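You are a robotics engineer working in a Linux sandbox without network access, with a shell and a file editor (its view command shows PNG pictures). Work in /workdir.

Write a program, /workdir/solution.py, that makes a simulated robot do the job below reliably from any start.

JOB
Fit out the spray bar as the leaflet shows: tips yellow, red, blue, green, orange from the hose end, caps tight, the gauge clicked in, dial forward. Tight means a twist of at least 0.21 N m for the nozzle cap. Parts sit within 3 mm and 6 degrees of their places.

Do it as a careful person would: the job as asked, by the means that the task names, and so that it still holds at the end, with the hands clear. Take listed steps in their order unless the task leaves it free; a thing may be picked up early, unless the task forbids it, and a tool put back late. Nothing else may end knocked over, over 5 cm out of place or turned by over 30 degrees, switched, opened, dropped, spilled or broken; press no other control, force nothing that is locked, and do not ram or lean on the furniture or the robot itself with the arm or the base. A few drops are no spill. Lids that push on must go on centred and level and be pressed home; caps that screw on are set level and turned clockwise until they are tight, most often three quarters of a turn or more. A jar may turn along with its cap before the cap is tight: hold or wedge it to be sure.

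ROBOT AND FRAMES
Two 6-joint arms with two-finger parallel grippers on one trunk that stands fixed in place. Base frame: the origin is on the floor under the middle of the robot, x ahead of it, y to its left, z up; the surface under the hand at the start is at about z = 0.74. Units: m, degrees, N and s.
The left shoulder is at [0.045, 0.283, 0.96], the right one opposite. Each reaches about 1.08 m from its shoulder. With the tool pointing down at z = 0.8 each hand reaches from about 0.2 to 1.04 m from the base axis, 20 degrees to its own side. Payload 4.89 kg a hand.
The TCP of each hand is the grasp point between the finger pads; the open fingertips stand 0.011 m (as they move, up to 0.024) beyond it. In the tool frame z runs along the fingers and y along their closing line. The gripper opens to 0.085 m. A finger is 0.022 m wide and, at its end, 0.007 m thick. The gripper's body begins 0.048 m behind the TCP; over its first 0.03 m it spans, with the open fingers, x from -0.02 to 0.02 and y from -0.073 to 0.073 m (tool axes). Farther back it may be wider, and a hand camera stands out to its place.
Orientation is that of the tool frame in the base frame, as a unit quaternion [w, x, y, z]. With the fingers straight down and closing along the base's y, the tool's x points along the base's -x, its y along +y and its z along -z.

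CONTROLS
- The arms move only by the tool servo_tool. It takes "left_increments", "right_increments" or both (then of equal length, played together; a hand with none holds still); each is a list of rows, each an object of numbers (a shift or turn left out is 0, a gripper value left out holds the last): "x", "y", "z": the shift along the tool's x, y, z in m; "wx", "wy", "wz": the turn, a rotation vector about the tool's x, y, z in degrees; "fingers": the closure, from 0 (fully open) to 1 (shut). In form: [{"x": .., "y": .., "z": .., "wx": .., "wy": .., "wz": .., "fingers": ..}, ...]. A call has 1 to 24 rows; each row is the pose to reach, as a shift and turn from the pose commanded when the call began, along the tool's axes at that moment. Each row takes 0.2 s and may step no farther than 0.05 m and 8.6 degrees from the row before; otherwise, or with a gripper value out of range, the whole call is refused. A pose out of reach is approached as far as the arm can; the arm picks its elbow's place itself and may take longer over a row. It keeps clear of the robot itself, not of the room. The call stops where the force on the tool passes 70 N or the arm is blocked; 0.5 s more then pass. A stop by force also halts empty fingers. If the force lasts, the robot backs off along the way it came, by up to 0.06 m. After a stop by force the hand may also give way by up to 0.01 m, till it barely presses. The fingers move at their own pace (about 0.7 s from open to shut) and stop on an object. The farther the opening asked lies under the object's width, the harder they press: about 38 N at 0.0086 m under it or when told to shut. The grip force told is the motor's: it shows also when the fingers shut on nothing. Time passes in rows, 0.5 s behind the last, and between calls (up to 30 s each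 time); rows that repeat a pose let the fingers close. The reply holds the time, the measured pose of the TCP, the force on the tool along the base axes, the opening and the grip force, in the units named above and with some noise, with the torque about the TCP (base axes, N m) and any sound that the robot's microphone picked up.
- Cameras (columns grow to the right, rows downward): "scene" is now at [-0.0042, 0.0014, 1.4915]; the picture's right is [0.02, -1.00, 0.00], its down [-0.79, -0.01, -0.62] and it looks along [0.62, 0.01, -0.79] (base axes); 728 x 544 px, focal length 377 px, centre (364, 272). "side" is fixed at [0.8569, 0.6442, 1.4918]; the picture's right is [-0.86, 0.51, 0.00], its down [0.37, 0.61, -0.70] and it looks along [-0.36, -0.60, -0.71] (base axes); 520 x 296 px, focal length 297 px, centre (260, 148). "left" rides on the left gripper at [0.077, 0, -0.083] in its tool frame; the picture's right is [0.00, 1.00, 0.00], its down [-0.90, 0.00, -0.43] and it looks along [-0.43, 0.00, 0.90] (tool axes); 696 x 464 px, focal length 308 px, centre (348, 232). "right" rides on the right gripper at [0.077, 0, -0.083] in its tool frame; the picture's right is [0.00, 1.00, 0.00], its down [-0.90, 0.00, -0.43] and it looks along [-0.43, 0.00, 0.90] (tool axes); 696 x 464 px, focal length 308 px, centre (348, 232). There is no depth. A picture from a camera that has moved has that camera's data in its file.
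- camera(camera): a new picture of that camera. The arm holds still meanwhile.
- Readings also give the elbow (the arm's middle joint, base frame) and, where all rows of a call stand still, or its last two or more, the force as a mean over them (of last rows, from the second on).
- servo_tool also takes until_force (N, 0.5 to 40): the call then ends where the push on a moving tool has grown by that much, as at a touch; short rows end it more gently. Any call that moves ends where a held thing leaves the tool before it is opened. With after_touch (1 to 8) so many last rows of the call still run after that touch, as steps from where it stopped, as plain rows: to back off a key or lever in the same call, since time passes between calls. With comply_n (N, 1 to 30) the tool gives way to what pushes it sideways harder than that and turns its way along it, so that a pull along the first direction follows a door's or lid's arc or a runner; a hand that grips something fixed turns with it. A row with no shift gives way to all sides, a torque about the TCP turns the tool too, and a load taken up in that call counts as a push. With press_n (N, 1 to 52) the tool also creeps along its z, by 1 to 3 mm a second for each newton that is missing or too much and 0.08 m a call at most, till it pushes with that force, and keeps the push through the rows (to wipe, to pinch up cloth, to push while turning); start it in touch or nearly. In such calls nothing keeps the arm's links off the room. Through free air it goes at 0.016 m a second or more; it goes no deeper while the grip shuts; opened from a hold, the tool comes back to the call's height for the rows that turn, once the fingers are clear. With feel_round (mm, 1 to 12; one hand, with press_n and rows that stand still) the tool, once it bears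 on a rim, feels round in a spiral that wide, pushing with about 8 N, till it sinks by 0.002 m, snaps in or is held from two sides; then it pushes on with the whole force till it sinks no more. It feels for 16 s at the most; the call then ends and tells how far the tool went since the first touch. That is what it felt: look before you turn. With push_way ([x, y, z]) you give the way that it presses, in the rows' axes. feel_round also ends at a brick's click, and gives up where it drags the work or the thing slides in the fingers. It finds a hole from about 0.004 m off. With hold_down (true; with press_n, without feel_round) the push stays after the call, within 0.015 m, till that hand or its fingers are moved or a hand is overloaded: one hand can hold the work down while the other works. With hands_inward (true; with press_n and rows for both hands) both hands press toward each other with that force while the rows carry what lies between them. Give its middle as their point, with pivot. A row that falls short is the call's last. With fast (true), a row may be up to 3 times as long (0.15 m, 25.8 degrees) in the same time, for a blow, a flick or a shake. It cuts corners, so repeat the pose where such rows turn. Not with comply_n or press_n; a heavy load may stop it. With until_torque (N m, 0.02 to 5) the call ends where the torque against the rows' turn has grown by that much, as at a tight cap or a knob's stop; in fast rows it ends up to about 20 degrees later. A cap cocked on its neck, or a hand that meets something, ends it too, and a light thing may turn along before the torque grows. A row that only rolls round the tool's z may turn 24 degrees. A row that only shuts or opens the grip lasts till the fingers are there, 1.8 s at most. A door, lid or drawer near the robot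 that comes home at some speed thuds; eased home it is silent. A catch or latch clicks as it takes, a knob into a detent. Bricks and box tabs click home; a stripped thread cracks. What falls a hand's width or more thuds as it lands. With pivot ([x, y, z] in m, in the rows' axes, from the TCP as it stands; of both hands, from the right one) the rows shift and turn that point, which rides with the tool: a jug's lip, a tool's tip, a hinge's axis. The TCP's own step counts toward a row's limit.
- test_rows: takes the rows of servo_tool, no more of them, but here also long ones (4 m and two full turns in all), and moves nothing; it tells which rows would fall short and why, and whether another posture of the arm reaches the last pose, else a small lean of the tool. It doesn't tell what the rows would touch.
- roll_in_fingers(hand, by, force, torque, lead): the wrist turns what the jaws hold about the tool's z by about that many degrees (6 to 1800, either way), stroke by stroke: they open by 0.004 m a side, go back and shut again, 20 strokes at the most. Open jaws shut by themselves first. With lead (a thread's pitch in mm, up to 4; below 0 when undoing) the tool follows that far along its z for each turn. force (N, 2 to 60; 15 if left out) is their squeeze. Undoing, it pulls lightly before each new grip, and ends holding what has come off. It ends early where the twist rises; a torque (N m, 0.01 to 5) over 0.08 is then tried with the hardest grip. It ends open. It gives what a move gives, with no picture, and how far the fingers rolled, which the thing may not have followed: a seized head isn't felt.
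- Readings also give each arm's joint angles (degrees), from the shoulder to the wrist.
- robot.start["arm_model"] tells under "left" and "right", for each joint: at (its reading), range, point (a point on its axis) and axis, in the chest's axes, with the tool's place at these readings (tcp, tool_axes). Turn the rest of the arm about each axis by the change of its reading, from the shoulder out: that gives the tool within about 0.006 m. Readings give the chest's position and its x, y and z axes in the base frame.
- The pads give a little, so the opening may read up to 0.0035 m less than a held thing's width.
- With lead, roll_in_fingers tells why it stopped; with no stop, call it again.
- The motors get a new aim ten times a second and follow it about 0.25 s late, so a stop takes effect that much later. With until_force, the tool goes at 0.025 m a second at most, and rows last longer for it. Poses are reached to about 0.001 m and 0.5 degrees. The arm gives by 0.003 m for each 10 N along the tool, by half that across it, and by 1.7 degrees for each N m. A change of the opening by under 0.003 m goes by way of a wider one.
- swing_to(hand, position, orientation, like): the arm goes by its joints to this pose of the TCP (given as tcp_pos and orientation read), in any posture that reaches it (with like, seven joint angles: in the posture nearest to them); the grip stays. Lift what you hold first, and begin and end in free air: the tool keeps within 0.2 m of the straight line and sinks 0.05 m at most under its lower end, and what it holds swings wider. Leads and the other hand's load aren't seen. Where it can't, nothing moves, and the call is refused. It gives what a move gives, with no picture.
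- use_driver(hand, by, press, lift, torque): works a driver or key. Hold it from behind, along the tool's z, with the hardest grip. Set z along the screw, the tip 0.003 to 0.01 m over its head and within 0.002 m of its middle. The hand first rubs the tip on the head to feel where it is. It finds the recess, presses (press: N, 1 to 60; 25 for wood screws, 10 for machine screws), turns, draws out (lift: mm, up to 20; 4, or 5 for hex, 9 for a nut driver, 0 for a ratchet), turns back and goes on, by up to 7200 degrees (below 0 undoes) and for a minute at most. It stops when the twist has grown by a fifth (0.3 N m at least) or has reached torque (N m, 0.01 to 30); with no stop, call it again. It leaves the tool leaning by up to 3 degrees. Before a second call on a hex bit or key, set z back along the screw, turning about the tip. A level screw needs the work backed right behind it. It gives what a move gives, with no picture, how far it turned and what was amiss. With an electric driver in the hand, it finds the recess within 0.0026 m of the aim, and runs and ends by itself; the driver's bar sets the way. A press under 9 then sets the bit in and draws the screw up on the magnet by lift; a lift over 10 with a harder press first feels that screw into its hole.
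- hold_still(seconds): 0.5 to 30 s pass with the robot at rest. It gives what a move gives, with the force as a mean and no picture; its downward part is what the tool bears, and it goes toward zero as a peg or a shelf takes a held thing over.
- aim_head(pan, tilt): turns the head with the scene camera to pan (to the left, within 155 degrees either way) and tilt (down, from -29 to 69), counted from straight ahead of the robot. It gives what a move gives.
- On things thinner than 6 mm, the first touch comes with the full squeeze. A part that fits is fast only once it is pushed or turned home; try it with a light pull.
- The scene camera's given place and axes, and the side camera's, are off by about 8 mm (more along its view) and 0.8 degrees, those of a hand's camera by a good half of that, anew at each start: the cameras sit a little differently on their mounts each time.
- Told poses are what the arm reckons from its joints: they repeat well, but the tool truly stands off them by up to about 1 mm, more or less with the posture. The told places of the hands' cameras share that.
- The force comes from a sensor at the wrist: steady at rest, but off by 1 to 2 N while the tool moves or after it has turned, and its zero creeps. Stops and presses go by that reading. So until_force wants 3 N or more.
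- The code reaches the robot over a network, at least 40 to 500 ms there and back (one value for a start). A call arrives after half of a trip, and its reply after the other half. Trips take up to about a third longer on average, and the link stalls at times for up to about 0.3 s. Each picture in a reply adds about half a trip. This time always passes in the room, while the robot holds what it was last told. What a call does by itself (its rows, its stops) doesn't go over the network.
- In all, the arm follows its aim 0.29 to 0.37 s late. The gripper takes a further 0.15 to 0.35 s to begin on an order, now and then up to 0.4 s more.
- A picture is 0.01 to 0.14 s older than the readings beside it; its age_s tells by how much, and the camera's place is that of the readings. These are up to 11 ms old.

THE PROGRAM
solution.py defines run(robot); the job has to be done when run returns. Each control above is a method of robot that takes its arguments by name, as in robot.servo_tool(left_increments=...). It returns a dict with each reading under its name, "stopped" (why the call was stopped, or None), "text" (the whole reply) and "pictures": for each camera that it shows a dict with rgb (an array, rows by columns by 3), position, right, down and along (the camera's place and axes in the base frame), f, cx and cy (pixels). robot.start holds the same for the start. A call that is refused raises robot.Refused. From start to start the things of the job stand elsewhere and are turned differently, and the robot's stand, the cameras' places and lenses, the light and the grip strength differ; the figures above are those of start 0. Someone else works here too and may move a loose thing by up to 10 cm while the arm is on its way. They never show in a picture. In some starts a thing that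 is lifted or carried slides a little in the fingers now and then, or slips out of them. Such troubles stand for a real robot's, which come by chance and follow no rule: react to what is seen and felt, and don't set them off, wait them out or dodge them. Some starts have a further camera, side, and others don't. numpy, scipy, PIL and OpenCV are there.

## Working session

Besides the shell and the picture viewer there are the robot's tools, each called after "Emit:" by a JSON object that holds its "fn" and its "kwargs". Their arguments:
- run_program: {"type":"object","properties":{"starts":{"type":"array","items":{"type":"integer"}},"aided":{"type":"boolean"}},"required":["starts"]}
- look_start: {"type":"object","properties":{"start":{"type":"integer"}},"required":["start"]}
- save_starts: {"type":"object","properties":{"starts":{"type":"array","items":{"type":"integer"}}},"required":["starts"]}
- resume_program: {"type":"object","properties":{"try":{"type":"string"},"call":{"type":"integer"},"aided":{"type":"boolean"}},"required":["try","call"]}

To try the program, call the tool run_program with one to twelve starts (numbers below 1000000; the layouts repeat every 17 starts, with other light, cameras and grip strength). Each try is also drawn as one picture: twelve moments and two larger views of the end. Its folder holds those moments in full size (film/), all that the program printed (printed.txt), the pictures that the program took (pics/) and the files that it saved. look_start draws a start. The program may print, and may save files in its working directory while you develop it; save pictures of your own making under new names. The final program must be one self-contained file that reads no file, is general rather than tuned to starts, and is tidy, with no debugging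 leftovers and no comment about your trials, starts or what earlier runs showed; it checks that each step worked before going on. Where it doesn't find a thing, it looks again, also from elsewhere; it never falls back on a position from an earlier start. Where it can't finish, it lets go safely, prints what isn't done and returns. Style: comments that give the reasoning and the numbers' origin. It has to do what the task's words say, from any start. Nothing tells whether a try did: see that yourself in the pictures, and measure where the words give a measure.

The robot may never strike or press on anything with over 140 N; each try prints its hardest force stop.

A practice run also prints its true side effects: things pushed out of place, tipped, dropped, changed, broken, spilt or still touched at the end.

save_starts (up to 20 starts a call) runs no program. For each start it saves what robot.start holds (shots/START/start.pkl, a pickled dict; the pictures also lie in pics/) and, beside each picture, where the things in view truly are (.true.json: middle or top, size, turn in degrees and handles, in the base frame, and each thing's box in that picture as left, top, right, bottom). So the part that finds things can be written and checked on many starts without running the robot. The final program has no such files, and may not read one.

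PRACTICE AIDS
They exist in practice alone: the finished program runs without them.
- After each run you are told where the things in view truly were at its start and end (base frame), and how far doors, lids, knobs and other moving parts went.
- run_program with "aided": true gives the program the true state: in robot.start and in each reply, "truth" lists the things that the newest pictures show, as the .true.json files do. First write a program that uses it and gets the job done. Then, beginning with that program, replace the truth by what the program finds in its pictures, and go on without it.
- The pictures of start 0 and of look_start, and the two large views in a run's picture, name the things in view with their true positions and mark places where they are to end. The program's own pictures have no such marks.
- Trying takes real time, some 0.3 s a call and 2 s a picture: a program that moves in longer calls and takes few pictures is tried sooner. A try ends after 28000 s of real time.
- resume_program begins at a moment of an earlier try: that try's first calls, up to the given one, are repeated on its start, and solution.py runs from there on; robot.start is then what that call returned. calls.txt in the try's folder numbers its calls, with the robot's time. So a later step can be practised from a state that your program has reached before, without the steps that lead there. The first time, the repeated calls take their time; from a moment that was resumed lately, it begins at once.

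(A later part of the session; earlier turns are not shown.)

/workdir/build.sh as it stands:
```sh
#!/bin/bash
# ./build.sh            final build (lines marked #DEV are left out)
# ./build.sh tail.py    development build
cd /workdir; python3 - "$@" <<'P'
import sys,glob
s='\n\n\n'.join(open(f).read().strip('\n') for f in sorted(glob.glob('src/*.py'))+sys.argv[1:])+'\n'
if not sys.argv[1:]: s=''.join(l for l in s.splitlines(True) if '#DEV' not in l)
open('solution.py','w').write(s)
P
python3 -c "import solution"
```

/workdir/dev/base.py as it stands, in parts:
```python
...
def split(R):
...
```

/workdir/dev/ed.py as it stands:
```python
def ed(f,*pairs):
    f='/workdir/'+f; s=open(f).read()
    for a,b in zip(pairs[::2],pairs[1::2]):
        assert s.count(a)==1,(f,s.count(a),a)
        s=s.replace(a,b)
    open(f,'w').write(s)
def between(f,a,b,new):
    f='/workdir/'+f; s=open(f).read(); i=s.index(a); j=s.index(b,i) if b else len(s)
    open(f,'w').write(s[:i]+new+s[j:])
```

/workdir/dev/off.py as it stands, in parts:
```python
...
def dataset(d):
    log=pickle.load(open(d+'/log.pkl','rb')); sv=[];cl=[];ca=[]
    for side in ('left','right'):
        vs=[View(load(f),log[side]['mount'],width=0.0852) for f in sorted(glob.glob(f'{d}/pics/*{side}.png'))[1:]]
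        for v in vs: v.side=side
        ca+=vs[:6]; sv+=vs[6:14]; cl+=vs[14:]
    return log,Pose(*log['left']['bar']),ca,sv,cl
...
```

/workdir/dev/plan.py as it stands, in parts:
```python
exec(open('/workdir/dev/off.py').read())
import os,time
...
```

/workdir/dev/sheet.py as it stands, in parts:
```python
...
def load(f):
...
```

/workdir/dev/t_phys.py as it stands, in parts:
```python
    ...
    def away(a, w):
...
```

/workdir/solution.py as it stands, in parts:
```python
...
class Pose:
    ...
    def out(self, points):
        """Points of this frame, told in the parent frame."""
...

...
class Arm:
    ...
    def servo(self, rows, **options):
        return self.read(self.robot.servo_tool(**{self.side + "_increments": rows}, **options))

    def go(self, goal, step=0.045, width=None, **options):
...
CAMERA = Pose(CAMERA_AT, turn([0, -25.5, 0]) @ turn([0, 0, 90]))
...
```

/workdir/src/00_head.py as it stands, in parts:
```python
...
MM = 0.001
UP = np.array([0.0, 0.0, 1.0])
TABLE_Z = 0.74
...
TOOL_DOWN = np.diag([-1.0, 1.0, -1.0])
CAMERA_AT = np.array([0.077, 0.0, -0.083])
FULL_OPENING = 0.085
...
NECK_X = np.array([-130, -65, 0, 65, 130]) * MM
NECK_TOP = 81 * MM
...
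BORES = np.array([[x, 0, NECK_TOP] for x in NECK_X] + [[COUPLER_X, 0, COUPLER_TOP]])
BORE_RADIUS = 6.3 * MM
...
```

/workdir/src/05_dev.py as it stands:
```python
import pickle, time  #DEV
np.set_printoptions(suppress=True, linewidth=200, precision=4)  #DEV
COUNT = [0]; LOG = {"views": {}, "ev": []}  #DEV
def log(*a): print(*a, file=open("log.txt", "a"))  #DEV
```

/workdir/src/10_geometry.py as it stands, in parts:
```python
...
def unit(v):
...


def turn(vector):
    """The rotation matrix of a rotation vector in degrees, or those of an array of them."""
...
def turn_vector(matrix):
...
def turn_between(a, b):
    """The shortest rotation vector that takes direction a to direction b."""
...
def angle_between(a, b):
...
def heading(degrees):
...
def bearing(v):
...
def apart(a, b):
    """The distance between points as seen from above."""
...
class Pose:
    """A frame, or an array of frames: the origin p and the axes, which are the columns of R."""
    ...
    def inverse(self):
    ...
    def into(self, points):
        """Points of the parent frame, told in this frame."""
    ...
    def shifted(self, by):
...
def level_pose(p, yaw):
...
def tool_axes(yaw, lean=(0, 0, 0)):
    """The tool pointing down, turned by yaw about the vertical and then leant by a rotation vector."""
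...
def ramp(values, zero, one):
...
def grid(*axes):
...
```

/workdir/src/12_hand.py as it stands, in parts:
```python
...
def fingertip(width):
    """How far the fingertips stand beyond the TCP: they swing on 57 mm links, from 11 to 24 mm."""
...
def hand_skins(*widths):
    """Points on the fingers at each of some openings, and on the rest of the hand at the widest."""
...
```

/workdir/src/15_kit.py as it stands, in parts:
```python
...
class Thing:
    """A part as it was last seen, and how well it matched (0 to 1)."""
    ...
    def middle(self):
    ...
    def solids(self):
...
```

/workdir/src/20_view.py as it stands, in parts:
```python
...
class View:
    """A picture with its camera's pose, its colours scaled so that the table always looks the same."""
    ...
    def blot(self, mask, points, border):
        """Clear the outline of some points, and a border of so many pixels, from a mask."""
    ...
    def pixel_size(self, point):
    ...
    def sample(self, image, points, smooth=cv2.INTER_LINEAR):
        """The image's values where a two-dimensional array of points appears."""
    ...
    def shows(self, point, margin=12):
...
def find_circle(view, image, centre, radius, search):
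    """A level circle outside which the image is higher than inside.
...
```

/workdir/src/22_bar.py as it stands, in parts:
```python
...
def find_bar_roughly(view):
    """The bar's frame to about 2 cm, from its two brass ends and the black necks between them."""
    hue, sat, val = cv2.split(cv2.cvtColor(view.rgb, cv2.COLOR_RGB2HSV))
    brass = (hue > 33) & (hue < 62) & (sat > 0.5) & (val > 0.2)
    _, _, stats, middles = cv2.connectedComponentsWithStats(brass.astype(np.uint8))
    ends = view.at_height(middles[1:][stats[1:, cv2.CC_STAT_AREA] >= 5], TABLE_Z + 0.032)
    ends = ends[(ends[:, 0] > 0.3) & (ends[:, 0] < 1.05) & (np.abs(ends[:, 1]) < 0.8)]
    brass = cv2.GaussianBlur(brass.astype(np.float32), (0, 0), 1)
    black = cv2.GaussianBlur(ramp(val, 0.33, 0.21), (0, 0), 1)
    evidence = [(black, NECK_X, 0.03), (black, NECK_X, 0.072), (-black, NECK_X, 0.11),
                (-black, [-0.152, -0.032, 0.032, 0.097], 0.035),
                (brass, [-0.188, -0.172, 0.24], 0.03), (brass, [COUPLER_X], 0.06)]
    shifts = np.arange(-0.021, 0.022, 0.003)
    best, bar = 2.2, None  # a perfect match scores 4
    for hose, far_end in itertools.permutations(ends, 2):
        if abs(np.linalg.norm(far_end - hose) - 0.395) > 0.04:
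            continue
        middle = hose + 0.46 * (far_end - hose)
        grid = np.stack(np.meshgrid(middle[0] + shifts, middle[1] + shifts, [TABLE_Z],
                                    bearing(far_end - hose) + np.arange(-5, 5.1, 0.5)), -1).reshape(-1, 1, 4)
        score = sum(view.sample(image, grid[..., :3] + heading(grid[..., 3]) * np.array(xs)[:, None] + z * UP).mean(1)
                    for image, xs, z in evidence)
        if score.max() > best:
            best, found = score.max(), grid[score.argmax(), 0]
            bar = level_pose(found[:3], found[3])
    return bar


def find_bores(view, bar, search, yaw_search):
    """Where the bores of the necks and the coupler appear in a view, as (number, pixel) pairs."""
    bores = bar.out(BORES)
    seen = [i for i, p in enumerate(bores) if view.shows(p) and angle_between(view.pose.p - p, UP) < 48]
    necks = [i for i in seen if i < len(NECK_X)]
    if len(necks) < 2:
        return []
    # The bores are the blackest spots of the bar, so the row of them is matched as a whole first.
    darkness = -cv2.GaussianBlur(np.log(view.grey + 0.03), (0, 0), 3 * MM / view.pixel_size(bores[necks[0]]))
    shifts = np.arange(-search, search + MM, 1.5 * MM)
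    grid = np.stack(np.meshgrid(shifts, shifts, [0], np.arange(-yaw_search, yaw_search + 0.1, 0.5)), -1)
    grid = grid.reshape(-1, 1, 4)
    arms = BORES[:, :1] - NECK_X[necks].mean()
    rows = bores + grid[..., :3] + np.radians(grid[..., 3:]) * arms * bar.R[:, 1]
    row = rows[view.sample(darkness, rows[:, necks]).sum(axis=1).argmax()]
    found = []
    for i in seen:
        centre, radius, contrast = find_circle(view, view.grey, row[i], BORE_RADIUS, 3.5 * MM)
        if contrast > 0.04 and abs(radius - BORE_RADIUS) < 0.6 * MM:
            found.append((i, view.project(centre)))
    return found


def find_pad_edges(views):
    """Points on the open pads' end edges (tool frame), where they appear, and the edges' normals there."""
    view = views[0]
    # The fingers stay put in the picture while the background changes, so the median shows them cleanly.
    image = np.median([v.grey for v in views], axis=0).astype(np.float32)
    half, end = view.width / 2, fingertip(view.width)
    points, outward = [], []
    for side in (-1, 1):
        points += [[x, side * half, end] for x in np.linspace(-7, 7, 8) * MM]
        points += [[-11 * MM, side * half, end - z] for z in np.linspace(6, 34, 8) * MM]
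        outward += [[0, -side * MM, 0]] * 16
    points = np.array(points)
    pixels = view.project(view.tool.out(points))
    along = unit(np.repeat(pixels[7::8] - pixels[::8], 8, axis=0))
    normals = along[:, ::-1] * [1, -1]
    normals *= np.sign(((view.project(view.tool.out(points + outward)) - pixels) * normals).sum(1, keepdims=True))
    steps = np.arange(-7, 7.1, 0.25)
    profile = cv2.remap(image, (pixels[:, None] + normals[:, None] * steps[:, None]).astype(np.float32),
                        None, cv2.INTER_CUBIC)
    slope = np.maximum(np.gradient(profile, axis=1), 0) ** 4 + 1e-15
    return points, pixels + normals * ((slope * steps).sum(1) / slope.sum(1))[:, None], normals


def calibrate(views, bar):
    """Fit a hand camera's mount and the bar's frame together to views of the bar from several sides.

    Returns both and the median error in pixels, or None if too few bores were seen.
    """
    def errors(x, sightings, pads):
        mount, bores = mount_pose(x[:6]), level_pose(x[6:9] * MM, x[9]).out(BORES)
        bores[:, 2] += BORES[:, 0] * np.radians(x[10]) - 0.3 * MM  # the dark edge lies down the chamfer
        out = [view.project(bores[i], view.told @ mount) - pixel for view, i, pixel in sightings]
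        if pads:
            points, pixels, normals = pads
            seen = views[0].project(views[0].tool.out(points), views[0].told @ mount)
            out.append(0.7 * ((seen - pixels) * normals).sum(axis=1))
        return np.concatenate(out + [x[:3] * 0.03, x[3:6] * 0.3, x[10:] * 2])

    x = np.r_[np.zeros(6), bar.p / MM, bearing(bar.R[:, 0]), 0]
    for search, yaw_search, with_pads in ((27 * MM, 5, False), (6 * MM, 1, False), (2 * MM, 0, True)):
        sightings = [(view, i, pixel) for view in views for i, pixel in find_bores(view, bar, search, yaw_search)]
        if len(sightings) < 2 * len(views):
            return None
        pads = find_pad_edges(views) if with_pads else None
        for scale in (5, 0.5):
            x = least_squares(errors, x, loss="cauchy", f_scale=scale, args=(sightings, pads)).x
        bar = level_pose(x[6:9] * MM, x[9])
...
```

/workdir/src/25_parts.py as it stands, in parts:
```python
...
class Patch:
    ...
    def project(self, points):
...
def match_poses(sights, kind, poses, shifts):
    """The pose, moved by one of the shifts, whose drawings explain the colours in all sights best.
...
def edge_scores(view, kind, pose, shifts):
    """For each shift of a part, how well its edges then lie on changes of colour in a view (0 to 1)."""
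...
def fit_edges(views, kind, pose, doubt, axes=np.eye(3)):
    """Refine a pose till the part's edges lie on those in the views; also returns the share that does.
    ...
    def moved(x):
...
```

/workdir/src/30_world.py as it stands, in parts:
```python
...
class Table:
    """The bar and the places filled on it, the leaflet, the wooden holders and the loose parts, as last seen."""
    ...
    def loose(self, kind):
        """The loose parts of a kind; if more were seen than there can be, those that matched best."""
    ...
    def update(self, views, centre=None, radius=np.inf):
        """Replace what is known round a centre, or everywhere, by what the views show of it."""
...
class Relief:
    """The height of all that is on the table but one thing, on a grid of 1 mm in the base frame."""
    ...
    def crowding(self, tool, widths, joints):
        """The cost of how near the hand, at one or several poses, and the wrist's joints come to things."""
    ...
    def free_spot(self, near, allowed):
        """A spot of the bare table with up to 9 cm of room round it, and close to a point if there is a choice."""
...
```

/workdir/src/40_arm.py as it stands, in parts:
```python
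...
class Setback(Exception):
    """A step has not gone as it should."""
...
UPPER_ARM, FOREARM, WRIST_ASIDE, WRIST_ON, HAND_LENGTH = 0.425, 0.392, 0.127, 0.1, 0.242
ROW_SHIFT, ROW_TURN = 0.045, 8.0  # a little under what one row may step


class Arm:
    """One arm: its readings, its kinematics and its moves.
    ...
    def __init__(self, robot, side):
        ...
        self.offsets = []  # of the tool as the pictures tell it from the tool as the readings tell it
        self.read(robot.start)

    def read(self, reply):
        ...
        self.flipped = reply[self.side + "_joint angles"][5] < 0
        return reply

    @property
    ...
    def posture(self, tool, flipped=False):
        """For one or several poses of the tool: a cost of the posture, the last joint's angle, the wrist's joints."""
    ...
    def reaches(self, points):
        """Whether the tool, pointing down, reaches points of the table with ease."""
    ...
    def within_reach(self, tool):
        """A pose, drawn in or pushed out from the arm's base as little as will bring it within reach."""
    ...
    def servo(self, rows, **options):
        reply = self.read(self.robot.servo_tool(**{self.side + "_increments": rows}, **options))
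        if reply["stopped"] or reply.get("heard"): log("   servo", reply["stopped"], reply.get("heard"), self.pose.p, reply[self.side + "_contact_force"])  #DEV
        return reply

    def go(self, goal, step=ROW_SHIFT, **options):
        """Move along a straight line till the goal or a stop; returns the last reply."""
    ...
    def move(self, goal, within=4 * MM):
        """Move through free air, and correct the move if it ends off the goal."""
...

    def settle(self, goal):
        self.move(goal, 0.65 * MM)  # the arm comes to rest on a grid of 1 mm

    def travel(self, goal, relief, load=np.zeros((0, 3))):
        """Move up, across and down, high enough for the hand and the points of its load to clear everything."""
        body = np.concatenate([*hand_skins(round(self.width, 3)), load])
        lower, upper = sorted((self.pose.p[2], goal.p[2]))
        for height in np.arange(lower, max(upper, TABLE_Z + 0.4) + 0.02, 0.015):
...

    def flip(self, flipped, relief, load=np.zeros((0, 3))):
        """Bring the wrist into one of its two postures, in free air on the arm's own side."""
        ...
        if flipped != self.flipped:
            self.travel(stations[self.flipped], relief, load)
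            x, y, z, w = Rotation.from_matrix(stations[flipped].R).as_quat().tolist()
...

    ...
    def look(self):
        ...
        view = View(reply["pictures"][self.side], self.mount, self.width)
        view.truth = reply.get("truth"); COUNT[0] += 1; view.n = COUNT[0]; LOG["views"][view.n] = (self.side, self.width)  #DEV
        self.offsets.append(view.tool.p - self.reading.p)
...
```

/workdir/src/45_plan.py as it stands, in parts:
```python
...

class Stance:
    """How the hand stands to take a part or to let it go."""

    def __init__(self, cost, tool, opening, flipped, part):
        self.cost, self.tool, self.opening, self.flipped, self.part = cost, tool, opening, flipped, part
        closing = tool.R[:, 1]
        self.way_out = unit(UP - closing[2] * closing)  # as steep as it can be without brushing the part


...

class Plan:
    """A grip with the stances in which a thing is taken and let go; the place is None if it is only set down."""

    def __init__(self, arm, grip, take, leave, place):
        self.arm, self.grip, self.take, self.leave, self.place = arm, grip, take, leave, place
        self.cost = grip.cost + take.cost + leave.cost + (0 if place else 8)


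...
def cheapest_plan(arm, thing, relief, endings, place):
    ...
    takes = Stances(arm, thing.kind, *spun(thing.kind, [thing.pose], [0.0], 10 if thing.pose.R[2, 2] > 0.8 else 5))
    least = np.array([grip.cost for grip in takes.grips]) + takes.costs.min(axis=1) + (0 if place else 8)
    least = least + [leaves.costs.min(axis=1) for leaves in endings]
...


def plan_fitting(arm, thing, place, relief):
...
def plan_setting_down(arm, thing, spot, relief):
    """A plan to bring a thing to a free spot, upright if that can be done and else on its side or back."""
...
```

```bash
cd /workdir; cat > dev/held.py <<'E'
exec(open('/workdir/dev/off.py').read())
import time
d='runs/009_start1'; lg=pickle.load(open(d+'/log.pkl','rb'))
fs=[f for f in sorted(glob.glob(d+'/pics/*.png')) if int(f.split('/')[-1][:3])>36]
for k,place in enumerate(PLACES):
    kind=place.kind; w,dep=((.0175,6),(.0118,12),(.031,14),(.0221,35))[k//5]
    s=f'{kind.name[:6]:6}'
    for j in (1,2):
        f=fs[4*k+j]; side='left' if 'left' in f else 'right'
        v=View(load(f),lg[side]['mount'],w)
        held=Pose([0,0,fingertip(w)-dep*MM+kind.height],TOOL_DOWN if kind.round else TOOL_DOWN)
        pose=v.tool@held
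        sh=grid(np.arange(-8,8.1,.5),[0],np.arange(-8,8.1,.5)).reshape(-1,3)
        sc=edge_scores(v,kind,pose,sh*MM@v.tool.R.T)
        p,share=fit_edges([v],kind,pose,(3,.4,3,1,4,1),v.tool.R); h=v.tool.inverse()@p
        s+=f" | sc0 {sc[len(sc)//2]:.2f} max {sc.max():.2f} med {np.median(sc):.2f} at {sh[sc.argmax()][::2]} fit {share:.2f} mid{np.round((h.out(kind.middle)-held.out(kind.middle))*1000,1)} rot{np.round(turn_vector(h.R@held.R.T)[:2],1)}"
    print(s)
    bar=Pose(*lg[side]['bar']); v=View(load(fs[4*k+3]),lg[side]['mount'],w+.013)
    home=bar@place.home.shifted(-6*MM*UP*(kind is CAP))
    p,share=fit_edges([v],kind,home,(2,2,.3,.1,.1,3)); print('      home',round(share,2),np.round((p.p-home.p)*1000,1))
E
python3 dev/held.py
```

```text
strain | sc0 0.60 max 0.63 med 0.23 at [-0.5  0.5] fit 0.70 mid[-0.2  0.1 -0.1] rot[-0.  -0.4] | sc0 0.62 max 0.66 med 0.35 at [ 3.5 -5. ] fit 0.78 mid[ 0.2  0.1 -0.9] rot[-0.  -0.3]
      home 0.6 [ 0. -0.  0.]
strain | sc0 0.39 max 0.62 med 0.21 at [-1.5  0.5] fit 0.74 mid[-0.4 -0.1 -1.2] rot[ 0.4 -0.8] | sc0 0.49 max 0.60 med 0.35 at [ 3.  -5.5] fit 0.63 mid[ 1.3 -0.1 -2. ] rot[0.3 3.1]
      home 0.64 [0.1 0.  0. ]
strain | sc0 0.66 max 0.67 med 0.22 at [-1.5  2. ] fit 0.81 mid[ 0.1 -0.  -0.1] rot[ 0.1 -0.9] | sc0 0.63 max 0.67 med 0.34 at [ 2.5 -3. ] fit 0.74 mid[ 0.2  0.1 -0.3] rot[ 0.  -0.6]
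      home 0.57 [-0.  -0.1  0. ]
strain | sc0 0.55 max 0.64 med 0.22 at [-1.   0.5] fit 0.80 mid[ 0.1  0.1 -1.1] rot[ 0.1 -0.9] | sc0 0.50 max 0.63 med 0.34 at [ 2.5 -4. ] fit 0.64 mid[ 1.4 -0.1 -1.9] rot[-0.   2.3]
      home 0.61 [0.5 0.2 0. ]
strain | sc0 0.53 max 0.67 med 0.27 at [ 1.5 -0.5] fit 0.75 mid[0.6 0.  0.5] rot[-0.3  1.5] | sc0 0.43 max 0.68 med 0.35 at [ 4. -4.] fit 0.72 mid[ 1.3  0.  -0.6] rot[-0.3 -0.5]
      home 0.7 [-0.4  0.2 -0. ]
yellow | sc0 0.55 max 0.61 med 0.22 at [-0.5  1. ] fit 0.64 mid[-0.6  0.   0.8] rot[0.  0.9] | sc0 0.57 max 0.58 med 0.29 at [-1.   1.5] fit 0.76 mid[-0.8  0.   1.4] rot[0.  1.2]
      home 0.77 [-0.7 -0.   0. ]
red ti | sc0 0.47 max 0.64 med 0.22 at [-2.  2.] fit 0.75 mid[-1.4  0.   1.2] rot[0.  0.6] | sc0 0.47 max 0.64 med 0.28 at [-2.  2.] fit 0.73 mid[-1.5  0.   1.3] rot[-0.   0.8]
      home 0.74 [-0.4 -0.1 -0. ]
blue t | sc0 0.58 max 0.63 med 0.22 at [-1.5  2.5] fit 0.71 mid[-0.7  0.   1.4] rot[-0.   1.5] | sc0 0.58 max 0.63 med 0.28 at [-1.5  2.5] fit 0.67 mid[-0.7  0.   1.3] rot[-0.   1.5]
      home 0.75 [-1.2  0.1  0. ]
green  | sc0 0.59 max 0.63 med 0.21 at [-1.   1.5] fit 0.72 mid[-0.8  0.   1.4] rot[-0.   1.6] | sc0 0.61 max 0.64 med 0.29 at [-1.   1.5] fit 0.72 mid[-0.8  0.   1.4] rot[-0.   1.5]
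      home 0.74 [-1.2 -0.2  0. ]
orange | sc0 0.40 max 0.57 med 0.25 at [-3.  3.] fit 0.72 mid[-1.5  0.   0.8] rot[-0.   0.8] | sc0 0.42 max 0.57 med 0.28 at [-3.  3.] fit 0.59 mid[-1.4 -0.   0.8] rot[ 0. -1.]
      home 0.6 [-0.2  0.2  0. ]
cap    | sc0 0.20 max 0.67 med 0.15 at [-1.5 -0.5] fit 0.74 mid[-1.9  0.   0. ] rot[-0.  -1.1] | sc0 0.22 max 0.65 med 0.18 at [-2.  0.] fit 0.72 mid[-1.6  0.  -0.3] rot[-0.  -1.1]
      home 0.61 [ 1.1 -0.2  0. ]
cap    | sc0 0.30 max 0.64 med 0.21 at [-0.5 -1. ] fit 0.74 mid[-1.3  0.  -0.1] rot[ 0.  -1.1] | sc0 0.30 max 0.65 med 0.18 at [-0.5 -1. ] fit 0.76 mid[-1.2  0.  -0. ] rot[ 0.  -1.1]
      home 0.72 [ 1.2 -0.2  0.1]
cap    | sc0 0.56 max 0.64 med 0.16 at [ 0.  -0.5] fit 0.65 mid[-0.2 -0.  -0.4] rot[ 0.1 -1. ] | sc0 0.56 max 0.62 med 0.18 at [ 0.  -0.5] fit 0.69 mid[-0.2  0.  -0.4] rot[ 0. -1.]
      home 0.65 [ 1.1 -0.1  0.1]
cap    | sc0 0.36 max 0.65 med 0.19 at [-1.  0.] fit 0.64 mid[-0.7 -0.  -0.4] rot[ 0.1 -0.8] | sc0 0.32 max 0.60 med 0.17 at [-1.  0.] fit 0.64 mid[-0.6  0.  -0.5] rot[ 0.  -1.2]
      home 0.65 [-0.9 -0.3  0. ]
cap    | sc0 0.69 max 0.69 med 0.18 at [0. 0.] fit 0.71 mid[ 0.   0.  -0.2] rot[ 0.  -0.2] | sc0 0.69 max 0.71 med 0.19 at [ 1.  -1.5] fit 0.72 mid[ 0.3  0.  -0.5] rot[-0.1  0.5]
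      home 0.74 [ 1. -0.  0.]
gauge  | sc0 0.32 max 0.46 med 0.13 at [-0.5  2. ] fit 0.65 mid[ 0.4  0.  -0.1] rot[ 0.1 -0.1] | sc0 0.34 max 0.47 med 0.17 at [-0.5  2.5] fit 0.62 mid[ 0.5  0.  -0.2] rot[ 0.  -0.2]
      home 0.58 [-0.1 -0.   0. ]
```

```bash
cd /workdir; cat > /tmp/e.py <<'E'
exec(open('/workdir/dev/ed.py').read())
between('src/22_bar.py','def find_bores','def find_pad_edges','''def find_row(view, bar, search, yaw_search):
    """The bar's frame moved so that its necks lie on the blackest row of spots in a view."""
    necks = BORES[:len(NECK_X)]
    darkness = -cv2.GaussianBlur(np.log(view.grey + 0.03), (0, 0), 3 * MM / view.pixel_size(bar.out(necks[2])))
    shifts = np.arange(-search, search + MM, 1.5 * MM)
    tried = grid(shifts, shifts, [0], np.arange(-yaw_search, yaw_search + 0.1, 0.5)).reshape(len(shifts), -1, 4)
    bars = bar @ level_pose(tried[..., :3], tried[..., 3])
    score = sum(view.sample(darkness, bars.out([neck])[:, :, 0]) for neck in necks)
    return bars[np.unravel_index(score.argmax(), score.shape)]


def find_bores(view, bar):
    """Where the bores of the necks and the coupler appear in a view, as (number, pixel) pairs."""
    found = []
    for i, bore in enumerate(bar.out(BORES)):
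        if view.shows(bore) and angle_between(view.pose.p - bore, UP) < 48:
            centre, radius, contrast = find_circle(view, view.grey, bore, BORE_RADIUS, 3.5 * MM)
            if contrast > 0.04 and abs(radius - BORE_RADIUS) < 0.6 * MM:
                found.append((i, view.project(centre)))
    return found


''')
ed('src/22_bar.py','''        grid = np.stack(np.meshgrid(middle[0] + shifts, middle[1] + shifts, [TABLE_Z],
                                    bearing(far_end - hose) + np.arange(-5, 5.1, 0.5)), -1).reshape(-1, 1, 4)
        score = sum(view.sample(image, grid[..., :3] + heading(grid[..., 3]) * np.array(xs)[:, None] + z * UP).mean(1)''',
'''        tried = grid(middle[0] + shifts, middle[1] + shifts, [TABLE_Z],
                     bearing(far_end - hose) + np.arange(-5, 5.1, 0.5)).reshape(-1, 1, 4)
        score = sum(view.sample(image, tried[..., :3] + heading(tried[..., 3]) * np.array(xs)[:, None] + z * UP).mean(1)''',
'grid[score.argmax(), 0]','tried[score.argmax(), 0]',
'''x[3:6] * 0.3, x[10:] * 2])

    x = np.r_''','''x[3:6] * 0.3, (x[8:9] - TABLE_Z / MM) * 0.1, x[10:] * 2])

    bar = find_row(views[0], bar, 48 * MM, 5)
    x = np.r_''',
'''    for search, yaw_search, with_pads in ((27 * MM, 5, False), (6 * MM, 1, False), (2 * MM, 0, True)):
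        sightings = [(view, i, pixel) for view in views for i, pixel in find_bores(view, bar, search, yaw_search)]''',
'''    for search, yaw_search, with_pads in ((24 * MM, 2, False), (6 * MM, 1, False), (0, 0, True)):
        sightings = [(view, i, pixel) for view in views
                     for i, pixel in find_bores(view, find_row(view, bar, search, yaw_search))]''')
s=open('/workdir/src/25_parts.py').read()
s+='''

def find_near(views, kind, poses, shifts, doubt, axes=np.eye(3)):
    """The one of some poses and shifts that puts a part's edges on those in the views, refined within a doubt.

    The first pose and small shifts are slightly favoured. Also returns the share of the edges that was found.
    """
    scores = np.mean([[edge_scores(view, kind, pose, shifts) for pose in poses] for view in views], axis=0)
    scores -= 0.008 * (np.linalg.norm(shifts, axis=1) / MM + np.arange(len(poses))[:, None])
    i, j = np.unravel_index(scores.argmax(), scores.shape)
    return fit_edges(views, kind, poses[i].shifted(shifts[j]), doubt, axes)


def level_shifts(reach):
    steps = np.arange(-reach, reach + 0.1 * MM, 0.5 * MM)
    return grid(steps, steps, [0]).reshape(-1, 3)
'''
open('/workdir/src/25_parts.py','w').write(s)
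ed('src/40_arm.py','''    def travel(self, goal, relief, load=np.zeros((0, 3))):
        """Move up, across and down, high enough for the hand and the points of its load to clear everything."""
        body = np.concatenate([*hand_skins(round(self.width, 3)), load])
''','''    def feel(self, goal, step=MM, force=5):
        """Move slowly till the goal or a touch; returns whether it touched."""
        for _ in range(3):
            if self.go(goal, step, until_force=force)["stopped"]:
                return True
            if np.abs(self.pose.p - goal.p).max() < SETTLED:
                break
        return False

    def travel(self, goal, relief):
        """Move up, across and down, high enough for the hand and its load to clear everything."""
        body = np.concatenate([*hand_skins(round(self.width, 3)), *(self.load.solids() if self.load else [])])
''','''    def settle(self, goal):
        self.move(goal, 0.65 * MM)  # the arm comes to rest on a grid of 1 mm

''','','''a little under what one row may step
''','''a little under what one row may step
SETTLED = 0.65 * MM  # the arm comes to rest on a grid of 1 mm
''','flipped, relief, load=np.zeros((0, 3))):','flipped, relief):','relief, load)','relief)',
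'''        self.read(robot.start)
''','''        self.load = None  # the part in the fingers, with its pose in the tool frame
        self.sounds = []
        self.read(robot.start)
''','''[5] < 0
        return reply''','''[5] < 0
        self.sounds += [str(reply["heard"])] if reply.get("heard") else []
        LOG["t"] = reply["time"]; self.force = np.array(reply[self.side + "_contact_force"])  #DEV
        if reply["stopped"] or reply.get("heard"): log("     .", (reply["stopped"] or "")[:60], reply.get("heard"), self.pose.p, self.force, self.width)  #DEV
        if self.load and self.width < 4 * MM:
            raise Setback(f"the {self.load.kind.name} has slipped out of the fingers")
        return reply''',
'''        reply = self.read(self.robot.servo_tool(**{self.side + "_increments": rows}, **options))
        if reply["stopped"] or reply.get("heard"): log("   servo", reply["stopped"], reply.get("heard"), self.pose.p, reply[self.side + "_contact_force"])  #DEV
        return reply
''','''        return self.read(self.robot.servo_tool(**{self.side + "_increments": rows}, **options))
''','LOG["views"][view.n] = (self.side, self.width)','LOG["views"][view.n] = (self.side, self.width, self.mount)')
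open('/workdir/src/05_dev.py','w').write('''import pickle, time  #DEV
np.set_printoptions(suppress=True, linewidth=200, precision=4)  #DEV
COUNT = [0]; LOG = {"views": {}, "t": 0}  #DEV
def log(*a): print(f"{LOG['t']:.0f}s v{COUNT[0]}", *a, file=open("log.txt", "a")); pickle.dump(LOG, open("log.pkl", "wb"))  #DEV
def mm(v): return np.round(np.asarray(v) * 1000, 1)  #DEV
''')
open('/workdir/src/50_handling.py','w').write('''# ---------------------------------------------------------------------------------- handling parts

LEAST_SHARE = 0.35  # of a part's edges, 0.5 to 0.8 are found where it is there, and under 0.25 where it is not


def take(plan, thing, table):
    """Pick a thing up as planned, after a last look from just above it."""
    arm, stance, grip, kind = plan.arm, plan.take, plan.grip, thing.kind
    arm.grip(stance.opening)
    arm.travel(stance.tool.shifted(0.04 * stance.way_out), Relief(table))
    pose, share = find_near([arm.look()], kind, [stance.part], level_shifts(4 * MM), (1, 1, 0.1, 0.1, 0.1, 0.1))
    log("   pregrasp", mm(pose.p - stance.part.p), round(share, 2))  #DEV
    if share < LEAST_SHARE or apart(pose.p, stance.part.p) > 3 * MM:
        raise Setback(f"the {kind.name} is no longer where it was seen")
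    goal = pose @ grip.tool
    arm.move(goal.shifted(0.035 * stance.way_out), SETTLED)
    fingers = hand_skins(round(grip.width, 3))[0]
    if goal.out(fingers)[:, 2].min() > table.bar.p[2] + 2 * MM:
        arm.feel(goal, 3 * MM)
    elif not arm.feel(goal.shifted(3 * MM * UP), 3 * MM):
        # A flat part needs all the depth there is, so the fingertips feel for the table.
        if arm.feel(goal.shifted(-5 * MM * UP), 0.5 * MM, 3):
            pose = pose.shifted((arm.pose.out(fingers)[:, 2].min() - table.bar.p[2]) * UP)
            log("   table", mm(arm.pose.out(fingers)[:, 2].min() - table.bar.p[2]))  #DEV
    if arm.pose.p[2] > goal.p[2] + 2 * MM:
        raise Setback(f"a finger met something beside the {kind.name}")
    arm.grip(0)
    log("   gripped", mm(arm.width), mm(arm.pose.p - goal.p), arm.force)  #DEV
    if abs(arm.width - grip.width) > 3 * MM:
        arm.grip(stance.opening)
        raise Setback(f"the fingers did not close on the {kind.name} as planned")
    held = arm.pose.inverse() @ pose
    arm.load = Thing(kind, held.shifted([0, -held.out(grip.point)[1], 0]))  # the pads centre it between them
    if arm.go(arm.pose.shifted(0.03 * stance.way_out), 5 * MM, until_force=15)["stopped"]:
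        arm.load = None
        arm.grip(stance.opening)
        raise Setback(f"the {kind.name} did not come up freely")
    table.things.remove(thing)


def let_go(arm, opening):
    """Open the fingers and rise clear; returns the part as it was left."""
    left, arm.load = Thing(arm.load.kind, arm.pose @ arm.load.pose), None
    arm.grip(opening)
    arm.move(arm.pose.shifted(0.04 * way_out(arm.pose)))
    return left


def set_down(arm, R, spot, opening, table):
    """Lower the load on a spot of the table, with the tool turned by R, till it touches."""
    load = np.concatenate(arm.load.solids()) @ R.T
    goal = Pose(spot - R @ arm.load.middle * [1, 1, 0] - load[:, 2].min() * UP, R)
    relief = Relief(table)
    arm.flip(False, relief)
    arm.travel(goal.shifted(0.03 * UP), relief)
    if not arm.feel(goal.shifted(5 * MM * UP), 3 * MM):
        arm.feel(goal.shifted(-8 * MM * UP), 0.7 * MM, 3)
    table.things.append(let_go(arm, opening))


def look_at_place(arm, over, relief):
    """Two views of a place from either side of a pose over it, from which neither hand nor load hides it."""
    views = []
    for side in (-1, 1):
        tool = arm.within_reach(over.shifted(over.R @ [0, 0.045 * side, -0.045] * [1, 1, 0] + 0.025 * UP))
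        arm.travel(tool, relief)
        views.append(arm.look())
        for solid in arm.load.solids() if arm.load else []:
            views[-1].blot(views[-1].open, views[-1].tool.out(solid), 3)
    return views


def is_home(place, views, bar):
    """Whether the views show the part in its place, well within the 3 mm and 6 degrees that are allowed."""
    home, kind = bar @ place.home, place.kind
    poses = [home] if kind.round else [home, home @ level_pose([0, 0, 0], 180)]
    seen, _ = match_poses([(view, view.open) for view in views], kind, poses, level_shifts(2 * MM))
    pose, share = fit_edges(views, kind, seen.pose, (2, 2, 2, 0.5, 0.5, 8))
    off = home.into(pose.out(kind.height * UP)) - kind.height * UP
    turned = 0 if kind.round else angle_between(pose.R[:, 0], home.R[:, 0])
    log("   home?", place.name, round(seen.match, 2), round(share, 2), mm(off), round(turned, 1))  #DEV
    return seen.match > 0.4 and share > LEAST_SHARE and np.abs(off).max() < 2.8 * MM and turned < 5


def find_load(arm, grip, free):
    """Measure the load's pitch and its shift along one direction of the tool; returns how far it has moved.

    One camera can't tell a shift along its line of sight, so the rest is taken to be as it was.
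    """
    view, kind, before = arm.look(), arm.load.kind, arm.load.pose
    pivot = Pose(before.out(grip.point))
    pitches = [0] if kind is GAUGE else sorted(range(-42, 43, 7), key=abs)  # the gauge's case hides its stem
    poses = [view.tool @ pivot @ Pose([0, 0, 0], turn([0, pitch, 0])) @ pivot.inverse() @ before for pitch in pitches]
    axes = view.tool.R @ np.column_stack([free, [0, 1, 0], np.cross(free, [0, 1, 0])])
    pose, share = find_near([view], kind, poses, np.outer(np.arange(-12, 12.1, 0.5) * MM, axes[:, 0]),
                            (2, 0.4, 0.2, 1, 1.5, 1), axes)
    held = view.tool.inverse() @ pose
    log("   held", mm(held.out(grip.point) - pivot.p), "foot", mm(held.p - before.p), np.round(turn_vector(held.R @ before.R.T), 1), round(share, 2), mm(arm.width))  #DEV
    if share < LEAST_SHARE:
        raise Setback(f"the {kind.name} does not sit in the fingers as it should")
    arm.load.pose = held
    return np.linalg.norm(held.out(grip.point) - pivot.p)


def upright_over(arm, R, foot):
    """The tool's pose, turned from R as little as can be, that holds the load upright with its foot on a point."""
    righting = turn_between(R @ arm.load.pose.R[:, 2], UP)
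    if np.linalg.norm(righting) > 25:
        raise Setback(f"the {arm.load.kind.name} has tilted in the fingers")
    R = turn(righting * ramp(np.linalg.norm(righting), 1, 3)) @ R  # a degree or so is the measure's own error
    return Pose(foot - R @ arm.load.pose.p, R)


# A part goes in from 1.5 mm off. These offsets (mm) are tried in turn, along the pads and across them.
SEARCH = [(0, 0), (2, 0), (-2, 0), (0, 1.8), (0, -1.8), (4, 0), (-4, 0), (6, 0), (-6, 0)]


def insert(plan, home):
    """Lower the load into its place, lifting it and trying next to that wherever it lands on a rim."""
    arm, place, R = plan.arm, plan.place, plan.leave.tool.R
    across = unit(R[:, 1] * [1, 1, 0])
    along = np.cross(UP, across)
    rim = home + place.depth * UP
    free = np.array([1.0, 0, 0])
    arm.move(upright_over(arm, R, rim + 0.02 * UP))
    if find_load(arm, plan.grip, free) > 2.3 * MM:
        # It has slid. A touch on the rim tells its height, and then the picture tells the rest.
        aside = rim + (13 if place.kind is CAP else 6.5) * MM * across
        arm.move(upright_over(arm, R, aside + 0.015 * UP), SETTLED)
        if arm.feel(upright_over(arm, R, aside - 0.01 * UP), 0.7 * MM, 3):
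            arm.load.pose = arm.load.pose.shifted((rim - arm.pose.out(arm.load.pose.p))[2] * arm.pose.R[2])
        free = unit(along @ arm.pose.R * [1, 0, 1])
        arm.move(upright_over(arm, R, rim + 0.02 * UP))
        find_load(arm, plan.grip, free)
    # A strainer drops the last stretch by itself, and so may a cap; the others are lowered till they bear.
    if place.kind is STRAINER:
        lowest, enough = plan.leave.part.p[2], rim[2] - 6 * MM
    else:
        lowest, enough = home[2] - 6 * MM, home[2] + min(place.depth / 2, 3.5 * MM)
    for offset in SEARCH:
        foot = rim + np.array(offset) @ [along, across] * MM
        arm.move(upright_over(arm, R, foot + 4 * MM * UP), SETTLED)
        if not arm.feel(upright_over(arm, R, np.r_[foot[:2], max(lowest, rim[2] - 10 * MM)]), 0.7 * MM, 4):
            arm.feel(upright_over(arm, R, np.r_[foot[:2], lowest]), MM, 6)
        reached = arm.pose.out(arm.load.pose.p)
        log("   insert", offset, mm(reached - home), arm.force)  #DEV
        if reached[2] < enough:
            return
        arm.move(upright_over(arm, R, foot + 0.02 * UP))
        find_load(arm, plan.grip, free)
    raise Setback(f"the {place.kind.name} would not go in")


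def click_in(arm):
    """Push the gauge home and try it with a light pull. Its catch takes at 4 N and lets go at 5 to 6 N."""
    for push in (6, 12):
        if not any("snap" in sound for sound in arm.sounds):
            arm.feel(arm.pose.shifted(-8 * MM * UP), 0.7 * MM, push)
    pushed = arm.pose
    for _ in range(12):
        arm.move(arm.pose.shifted(MM * UP))
        log("   pull", mm(arm.pose.p - pushed.p), arm.force)  #DEV
        if arm.force[2] < -3:
            break
    held = arm.force[2] < -3
    arm.feel(pushed, 0.7 * MM, 12)
    if not held and not (arm.sounds and "snap" in arm.sounds[-1]):
        raise Setback("the gauge has not clicked in")


def tighten(arm, foot, relief):
    """Screw down the cap that rests on its thread with its foot on a point."""
    goal = arm.rolled(Pose(foot + (3.5 * MM + fingertip(31 * MM)) * UP, TOOL_DOWN), 0)
    arm.grip(44 * MM)
    arm.travel(goal.shifted(0.03 * UP), relief)
    if arm.feel(goal, 3 * MM):
        raise Setback("a finger met the cap")
    # The thread has a pitch of 2 mm and runs for three turns. 0.32 N m is half as much again as is asked for;
    # should the pads slip before that, 0.26 N m will do.
    rolled = 0
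    for by, torque in ((1400, 0.32), (500, 0.26), (500, 0.26)):
        reply = arm.read(arm.robot.roll_in_fingers(hand=arm.side, by=by, force=15, torque=torque, lead=2))
        log("   roll", reply["fingers rolled"], reply["strokes"], mm(arm.pose.p - goal.p), reply[arm.side + "_moment"], mm(arm.width))  #DEV
        rolled += reply["fingers rolled"]
        if reply["stopped"]:
            break
    arm.grip(44 * MM)
    arm.move(arm.pose.shifted(0.04 * UP))
    if "torque asked for" not in str(reply["stopped"]):
        raise Setback("the cap did not come tight")


def fit(plan, table):
    """Carry the load to its place, measure both, put it in, fasten it and see that it is home."""
    arm, place, relief = plan.arm, plan.place, Relief(table)
    home = arm.bar.out(place.home.p)
    over = upright_over(arm, plan.leave.tool.R, home + (place.depth + 0.02) * UP)
    arm.flip(plan.leave.flipped, relief)
    views = look_at_place(arm, over, relief)
    if place.beneath and not is_home(place.beneath, views, arm.bar):
        table.filled.remove(place.beneath)
        raise Setback(f"{place.beneath.name} is not seen to be home")
    # The arm errs differently in each posture, and its camera with it, so the place is measured in this one.
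    expected = arm.bar @ place.landmark.pose
    seen, share = find_near(views, place.landmark.kind, [expected], level_shifts(3 * MM), (2, 2, 0.7, 0.1, 0.1, 0.1))
    log("   landmark", mm(seen.p - expected.p), round(share, 2))  #DEV
    if share > LEAST_SHARE:
        home += (seen.p - expected.p) * (0.4 if place.kind is CAP else 1)  # a tip has a millimetre of play
    arm.sounds.clear()
    insert(plan, home)
    if place.kind is GAUGE:
        click_in(arm)
    left = let_go(arm, plan.leave.opening)
    if place.kind is CAP:
        tighten(arm, home, relief)
    elif not is_home(place, look_at_place(arm, over, relief), arm.bar):
        table.things.append(left)
        raise Setback(f"{place.name} is not seen to be home")
    table.filled.append(place)
''')
ed('src/45_plan.py','''        closing = tool.R[:, 1]
        self.way_out = unit(UP - closing[2] * closing)  # as steep as it can be without brushing the part
''','','''class Stance:''','''def way_out(tool):
    """The steepest direction in which open fingers can leave a part without brushing it."""
    return unit(UP - tool.R[2, 1] * tool.R[:, 1])


class Stance:''')
s=open('/workdir/src/50_handling.py').read().replace('stance.way_out','way_out(stance.tool)'); open('/workdir/src/50_handling.py','w').write(s)
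open('/workdir/src/60_job.py','w').write('''# ----------------------------------------------------------------------------------------- the job

TRIES = 8  # for each place; a part that has to be turned over takes two or three of them


class Job:
    """One arm works at a time, while the other waits at the side."""

    def __init__(self, robot):
        self.robot, self.arms = robot, [Arm(robot, "left"), Arm(robot, "right")]
        self.arm, self.table, self.plan, self.surveys = self.arms[0], None, None, 0

    def park(self, arm):
        aside = Pose([0.45, 0.58 * arm.sign, 1.1], TOOL_DOWN)
        if np.linalg.norm(arm.pose.p - aside.p) < 0.02:
            return
        if self.table:
            relief = Relief(self.table)
            arm.flip(False, relief)
            arm.travel(aside, relief)
        else:
            arm.move(aside)

    def hand_over(self, arm):
        if arm is not self.arm:
            self.park(self.arm)
        self.arm = arm
        if self.table:
            self.table.bar = arm.bar

    def find_bar(self, arm):
        """Measure the bar and the mount of the arm's camera; returns the views that it took."""
        bar = self.arms[0].bar
        for aim in (None, (0, 50), (15, 55), (-15, 55), (0, 42), (30, 50), (-30, 50)):
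            if aim:
                self.park(arm)
                self.robot.aim_head(pan=aim[0], tilt=aim[1])
            if aim or not bar:
                bar = find_bar_roughly(View(self.robot.camera(camera="scene")["pictures"]["scene"]))
            if not bar:
                continue
            # Turning and leaning the hand tells an error of the mount from an error of the bar's place.
            target, views = bar.out([0.04 - 0.06 * arm.sign, 0, NECK_TOP]), []
            for yaw, lean, distance in ((0, 0, 0.24), (80, 0, 0.22), (0, 20, 0.22),
                                        (-90, 25, 0.24), (-90, 0, 0.22), (-160, 0, 0.24)):
                R = tool_axes(yaw * arm.sign, [-lean * arm.sign, 0, 0])
                arm.go(Pose(target - R @ CAMERA.out([0, 0, distance]), R))
                views.append(arm.look())
            mount, bar, error = calibrate(views, bar) or (None, None, np.inf)
            log("calibrated", arm.side, mount, bar and bar.p, error)  #DEV
            if error < 0.5:
                arm.mount, arm.bar = mount, bar
                LOG[arm.side] = dict(mount=mount, bar=(bar.p, bar.R))  #DEV
                return views
        raise Setback("the bar was not found")

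    def sweep(self, arm):
        """Views of an arm's half of the table from above the leaflet's height, from new places each time."""
        yaw = (0, -70, 70)[self.surveys % 3] * arm.sign
        R, views = tool_axes(yaw), []
        arm.move(arm.within_reach(arm.pose.shifted(max(0, TABLE_Z + 0.25 - arm.pose.p[2]) * UP)))
        arm.grip(FULL_OPENING)
        for out, ys in ((0.11, (0.09, -0.03, -0.16, -0.29)), (0.33, (-0.29, -0.16, -0.03, 0.09))):
            for y in ys:
                tool = arm.within_reach(Pose(arm.bar.out([0.04 - out * arm.sign, y, 0.33]) - R @ CAMERA_AT, R))
                if self.table:
                    arm.hover(tool, Relief(self.table))
                else:
                    arm.move(tool)
                views.append(arm.look())
        return views

    def survey(self):
        """Look over the whole table with both hands."""
        views = []
        for arm in sorted(self.arms, key=lambda arm: arm is not self.arm):
            self.hand_over(arm)
            views += [] if arm.bar else self.find_bar(arm)
            views += self.sweep(arm)
        self.surveys += 1
        self.table = self.table or Table(self.arm.bar)
        self.table.update(views)
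        log("survey", [(t.kind.name[:3], round(t.match, 2)) for t in self.table.things if t.kind not in SOCKETS])  #DEV

    def inspect(self, thing):
        """Look closely at where a thing was, from four sides; returns it as it is now."""
        arm, relief, views = self.arm, Relief(self.table), []
        over = Pose(np.r_[thing.middle[:2], TABLE_Z + 0.135], TOOL_DOWN)
        for roll in np.array([135, 45, -45, -135]) * (1 if arm.posture(arm.pose)[1] > 0 else -1):
            arm.hover(arm.rolled(over, roll) @ Pose([0.055, 0, 0]), relief)
            if not views:
                arm.grip(FULL_OPENING)
            views.append(arm.look())
        for radius in (0.08, 0.2):
            self.table.things = [other for other in self.table.things if other is not thing]
            self.table.update(views, thing.middle, radius)
            found = min(self.table.loose(thing.kind), key=lambda other: apart(other.middle, thing.middle), default=None)
            if found: log("   inspect", radius, mm(found.middle - thing.middle), "at", mm(found.middle), "tilt", round(angle_between(found.pose.R[:, 2], UP)), round(found.match, 2))  #DEV
            if found and apart(found.middle, thing.middle) < 0.03:
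                return found
        raise Setback(f"the {thing.kind.name} is no longer where it was seen")

    def choose_plan(self, arms, thing, place):
        """The best way to fit a thing, or else to bring it to where it can be fitted from; None if there is neither."""
        relief, plans = Relief(self.table, thing), []
        for arm in arms if place else []:
            if not any(plan.cost < 2 for plan in plans):
                plans += filter(None, [plan_fitting(arm, thing, place, relief)])
        if not any(plan.cost < DETOUR for plan in plans):
            spot = relief.free_spot(thing.middle, lambda p: self.arms[0].reaches(p) & self.arms[1].reaches(p))
            plans += filter(None, [plan_setting_down(arm, thing, spot, relief) for arm in arms])
        return min(plans, key=lambda plan: plan.cost, default=None)

    def choose_thing(self, place):
        """The part to go for, with a plan. If all that fit are hemmed in, it is a neighbour to be cleared away."""
        if not self.table.loose(place.kind):
            self.survey()
        # The places are filled from the hose end on, so the part nearest to that end has the shortest way.
        fitting = sorted(self.table.loose(place.kind), key=lambda thing: self.table.bar.into(thing.middle)[0])
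        neighbours = [other for kind in KINDS if kind is not place.kind for other in self.table.loose(kind)
                      if any(apart(other.middle, thing.middle) < 0.05 for thing in fitting)]
        for thing in fitting + neighbours:
            between = (thing.middle + self.table.bar.out(place.home.p)) / 2
            plan = self.choose_plan(sorted(self.arms, key=lambda arm: apart(arm.base, between)), thing,
                                    place if thing in fitting else None)
            if plan:
                return thing, plan
        if fitting:
            self.survey()
        raise Setback(f"no {place.kind.name} was found that can be picked up")

    def work_on(self, place):
        """Make one move towards filling a place: fit a part, or set it down where it is easier to take."""
        log("==", place.name)  #DEV
        thing, plan = self.choose_thing(place)
        self.hand_over(plan.arm)
        thing = self.inspect(thing)
        plan = self.plan = self.choose_plan([self.arm], thing, place if thing.kind is place.kind else None)
        if not plan:
            raise Setback(f"there is no room for the fingers round the {thing.kind.name}")
        g = plan.grip; q = g.tool.into(g.point); p = plan; log(f"   plan {p.arm.side} c{p.cost:.1f} w{g.width*1000:.0f} o{q[0]*1000:.0f} d{(fingertip(g.width)-q[2])*1000:.1f} take c{p.take.cost:.1f} lean{angle_between(p.take.tool.R[:,2],-UP):.0f} op{p.take.opening*1000:.0f} leave c{p.leave.cost:.1f} lean{angle_between(p.leave.tool.R[:,2],-UP):.0f}{' FLIP'*p.leave.flipped}{' DOWN'*(not p.place)}")  #DEV
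        take(plan, thing, self.table)
        if plan.place:
            fit(plan, self.table)
        else:
            spot = np.r_[plan.leave.part.out(thing.kind.middle)[:2], self.table.bar.p[2]]
            set_down(self.arm, plan.leave.tool.R, spot, plan.leave.opening, self.table)

    def recover(self):
        """After a setback: rise clear, and set down whatever is still held the way it was picked up."""
        arm, table = self.arm, self.table
        for _ in range(4):
            try:
                if arm.load and arm.width < 4 * MM:  # it will be looked for under the hand first
                    table.things.append(Thing(arm.load.kind, Pose(np.r_[arm.pose.p[:2], TABLE_Z])))
                    arm.load = None
                arm.move(arm.within_reach(arm.pose.shifted(0.045 * way_out(arm.pose))))
                if arm.load:
                    taken = self.plan.take.tool
                    spot = Relief(table).free_spot(taken.p, arm.reaches)
                    R = turn((bearing(spot - arm.base) - bearing(taken.p - arm.base)) * UP) @ taken.R
                    set_down(arm, R, spot, self.plan.grip.openings[0][0], table)
                arm.flip(False, Relief(table))
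                return
            except (Setback, self.robot.Refused) as setback:
                print(f"While getting clear: {setback}")

    def places_left(self):
        return [place for place in PLACES if not (self.table and place in self.table.filled)]

    def fit_out(self):
        for arm in self.arms:
            self.park(arm)
        self.survey()
        tries = dict.fromkeys(PLACES, 0)
        while ready := [place for place in self.places_left()
                        if tries[place] < TRIES and place.beneath not in self.places_left()]:
            tries[ready[0]] += 1
            try:
                self.work_on(ready[0])
            except (Setback, self.robot.Refused) as setback:
                print(f"Setback with {ready[0].name}: {setback}")
                log("SETBACK", setback)  #DEV
                self.recover()


def run(robot):
    job = Job(robot)
    for step in (job.fit_out, lambda: job.park(job.arm)):
        try:
            step()
        except (Setback, robot.Refused) as setback:
            print(f"Stopped: {setback}")
    left = job.places_left()
    print("Not done: " + ", ".join(place.name for place in left) if left else "The spray bar is fitted out.")
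    log("END", len(left), time.process_time())  #DEV
''')
ed('src/45_plan.py','''class Plan:''','''DETOUR = 8  # the cost of setting a part down and picking it up again


class Plan:''','leave.cost + (0 if place else 8)','leave.cost + (0 if place else DETOUR)','min(axis=1) + (0 if place else 8)','min(axis=1) + (0 if place else DETOUR)')
ed('src/40_arm.py','''    def flip(self''','''    def hover(self, tool, relief):
        """Travel to a pose to look from, or as near to it as the reach and the things there allow."""
        for rise in np.arange(0, 0.25, 0.015):
            goal = self.within_reach(tool.shifted(rise * UP))
            if relief.crowding(goal.shifted(-0.015 * UP), [self.width, FULL_OPENING], self.posture(goal)[2]) == 0:
                break
        self.travel(goal, relief)

    def flip(self''')
E
python3 /tmp/e.py; touch dev/none.py; ./build.sh dev/none.py
cat > /tmp/a.py <<'E'
exec(open('/workdir/dev/off.py').read())
import time
for d in ['runs/008_start6','runs/008_start12','runs/008_start3','runs/008_start10']:
    b0=find_bar_roughly(View(load(sorted(glob.glob(d+'/pics/*scene.png'))[1])))
    for side in ('left','right'):
        fs=sorted(glob.glob(f'{d}/pics/*{side}.png'))[1:7]
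        if len(fs)<6: continue
        t=time.time(); r=calibrate([View(load(f),width=.0852) for f in fs],b0)
        print(d,side,b0.p,r and (r[0],r[1].p,r[2]),round(time.time()-t,1))
E
python3 /tmp/a.py
```

```text
runs/008_start6 left [0.5928 0.1647 0.74  ] None 0.4
runs/008_start12 left [ 0.6359 -0.0412  0.74  ] (array([-1.6481, -4.4356,  9.0844,  0.3606,  0.1577,  0.3995]), array([ 0.6643, -0.0438,  0.7402]), 0.11921849986108302) 0.6
runs/008_start3 left [0.6943 0.108  0.74  ] (array([ 2.5119, -1.8756, -5.3429,  0.0106,  0.0756,  0.2546]), array([0.714 , 0.1054, 0.7394]), 0.08641018067189066) 0.8
runs/008_start3 right [0.6943 0.108  0.74  ] (array([ 1.7664, -0.5025,  0.0857, -0.3225, -0.3332, -0.0474]), array([0.7155, 0.1049, 0.7409]), 0.08015653638086917) 0.8
runs/008_start10 left [ 0.6582 -0.2403  0.74  ] (array([ 1.2431,  1.005 , -9.4142,  0.0176, -0.0343,  0.1331]), array([ 0.6649, -0.244 ,  0.74  ]), 0.0927864815284778) 0.8
runs/008_start10 right [ 0.6582 -0.2403  0.74  ] (array([-0.8767,  1.9138,  5.6342, -0.2782, -0.0546,  0.4811]), array([ 0.6647, -0.2445,  0.7384]), 0.16169686320550342) 0.8
```

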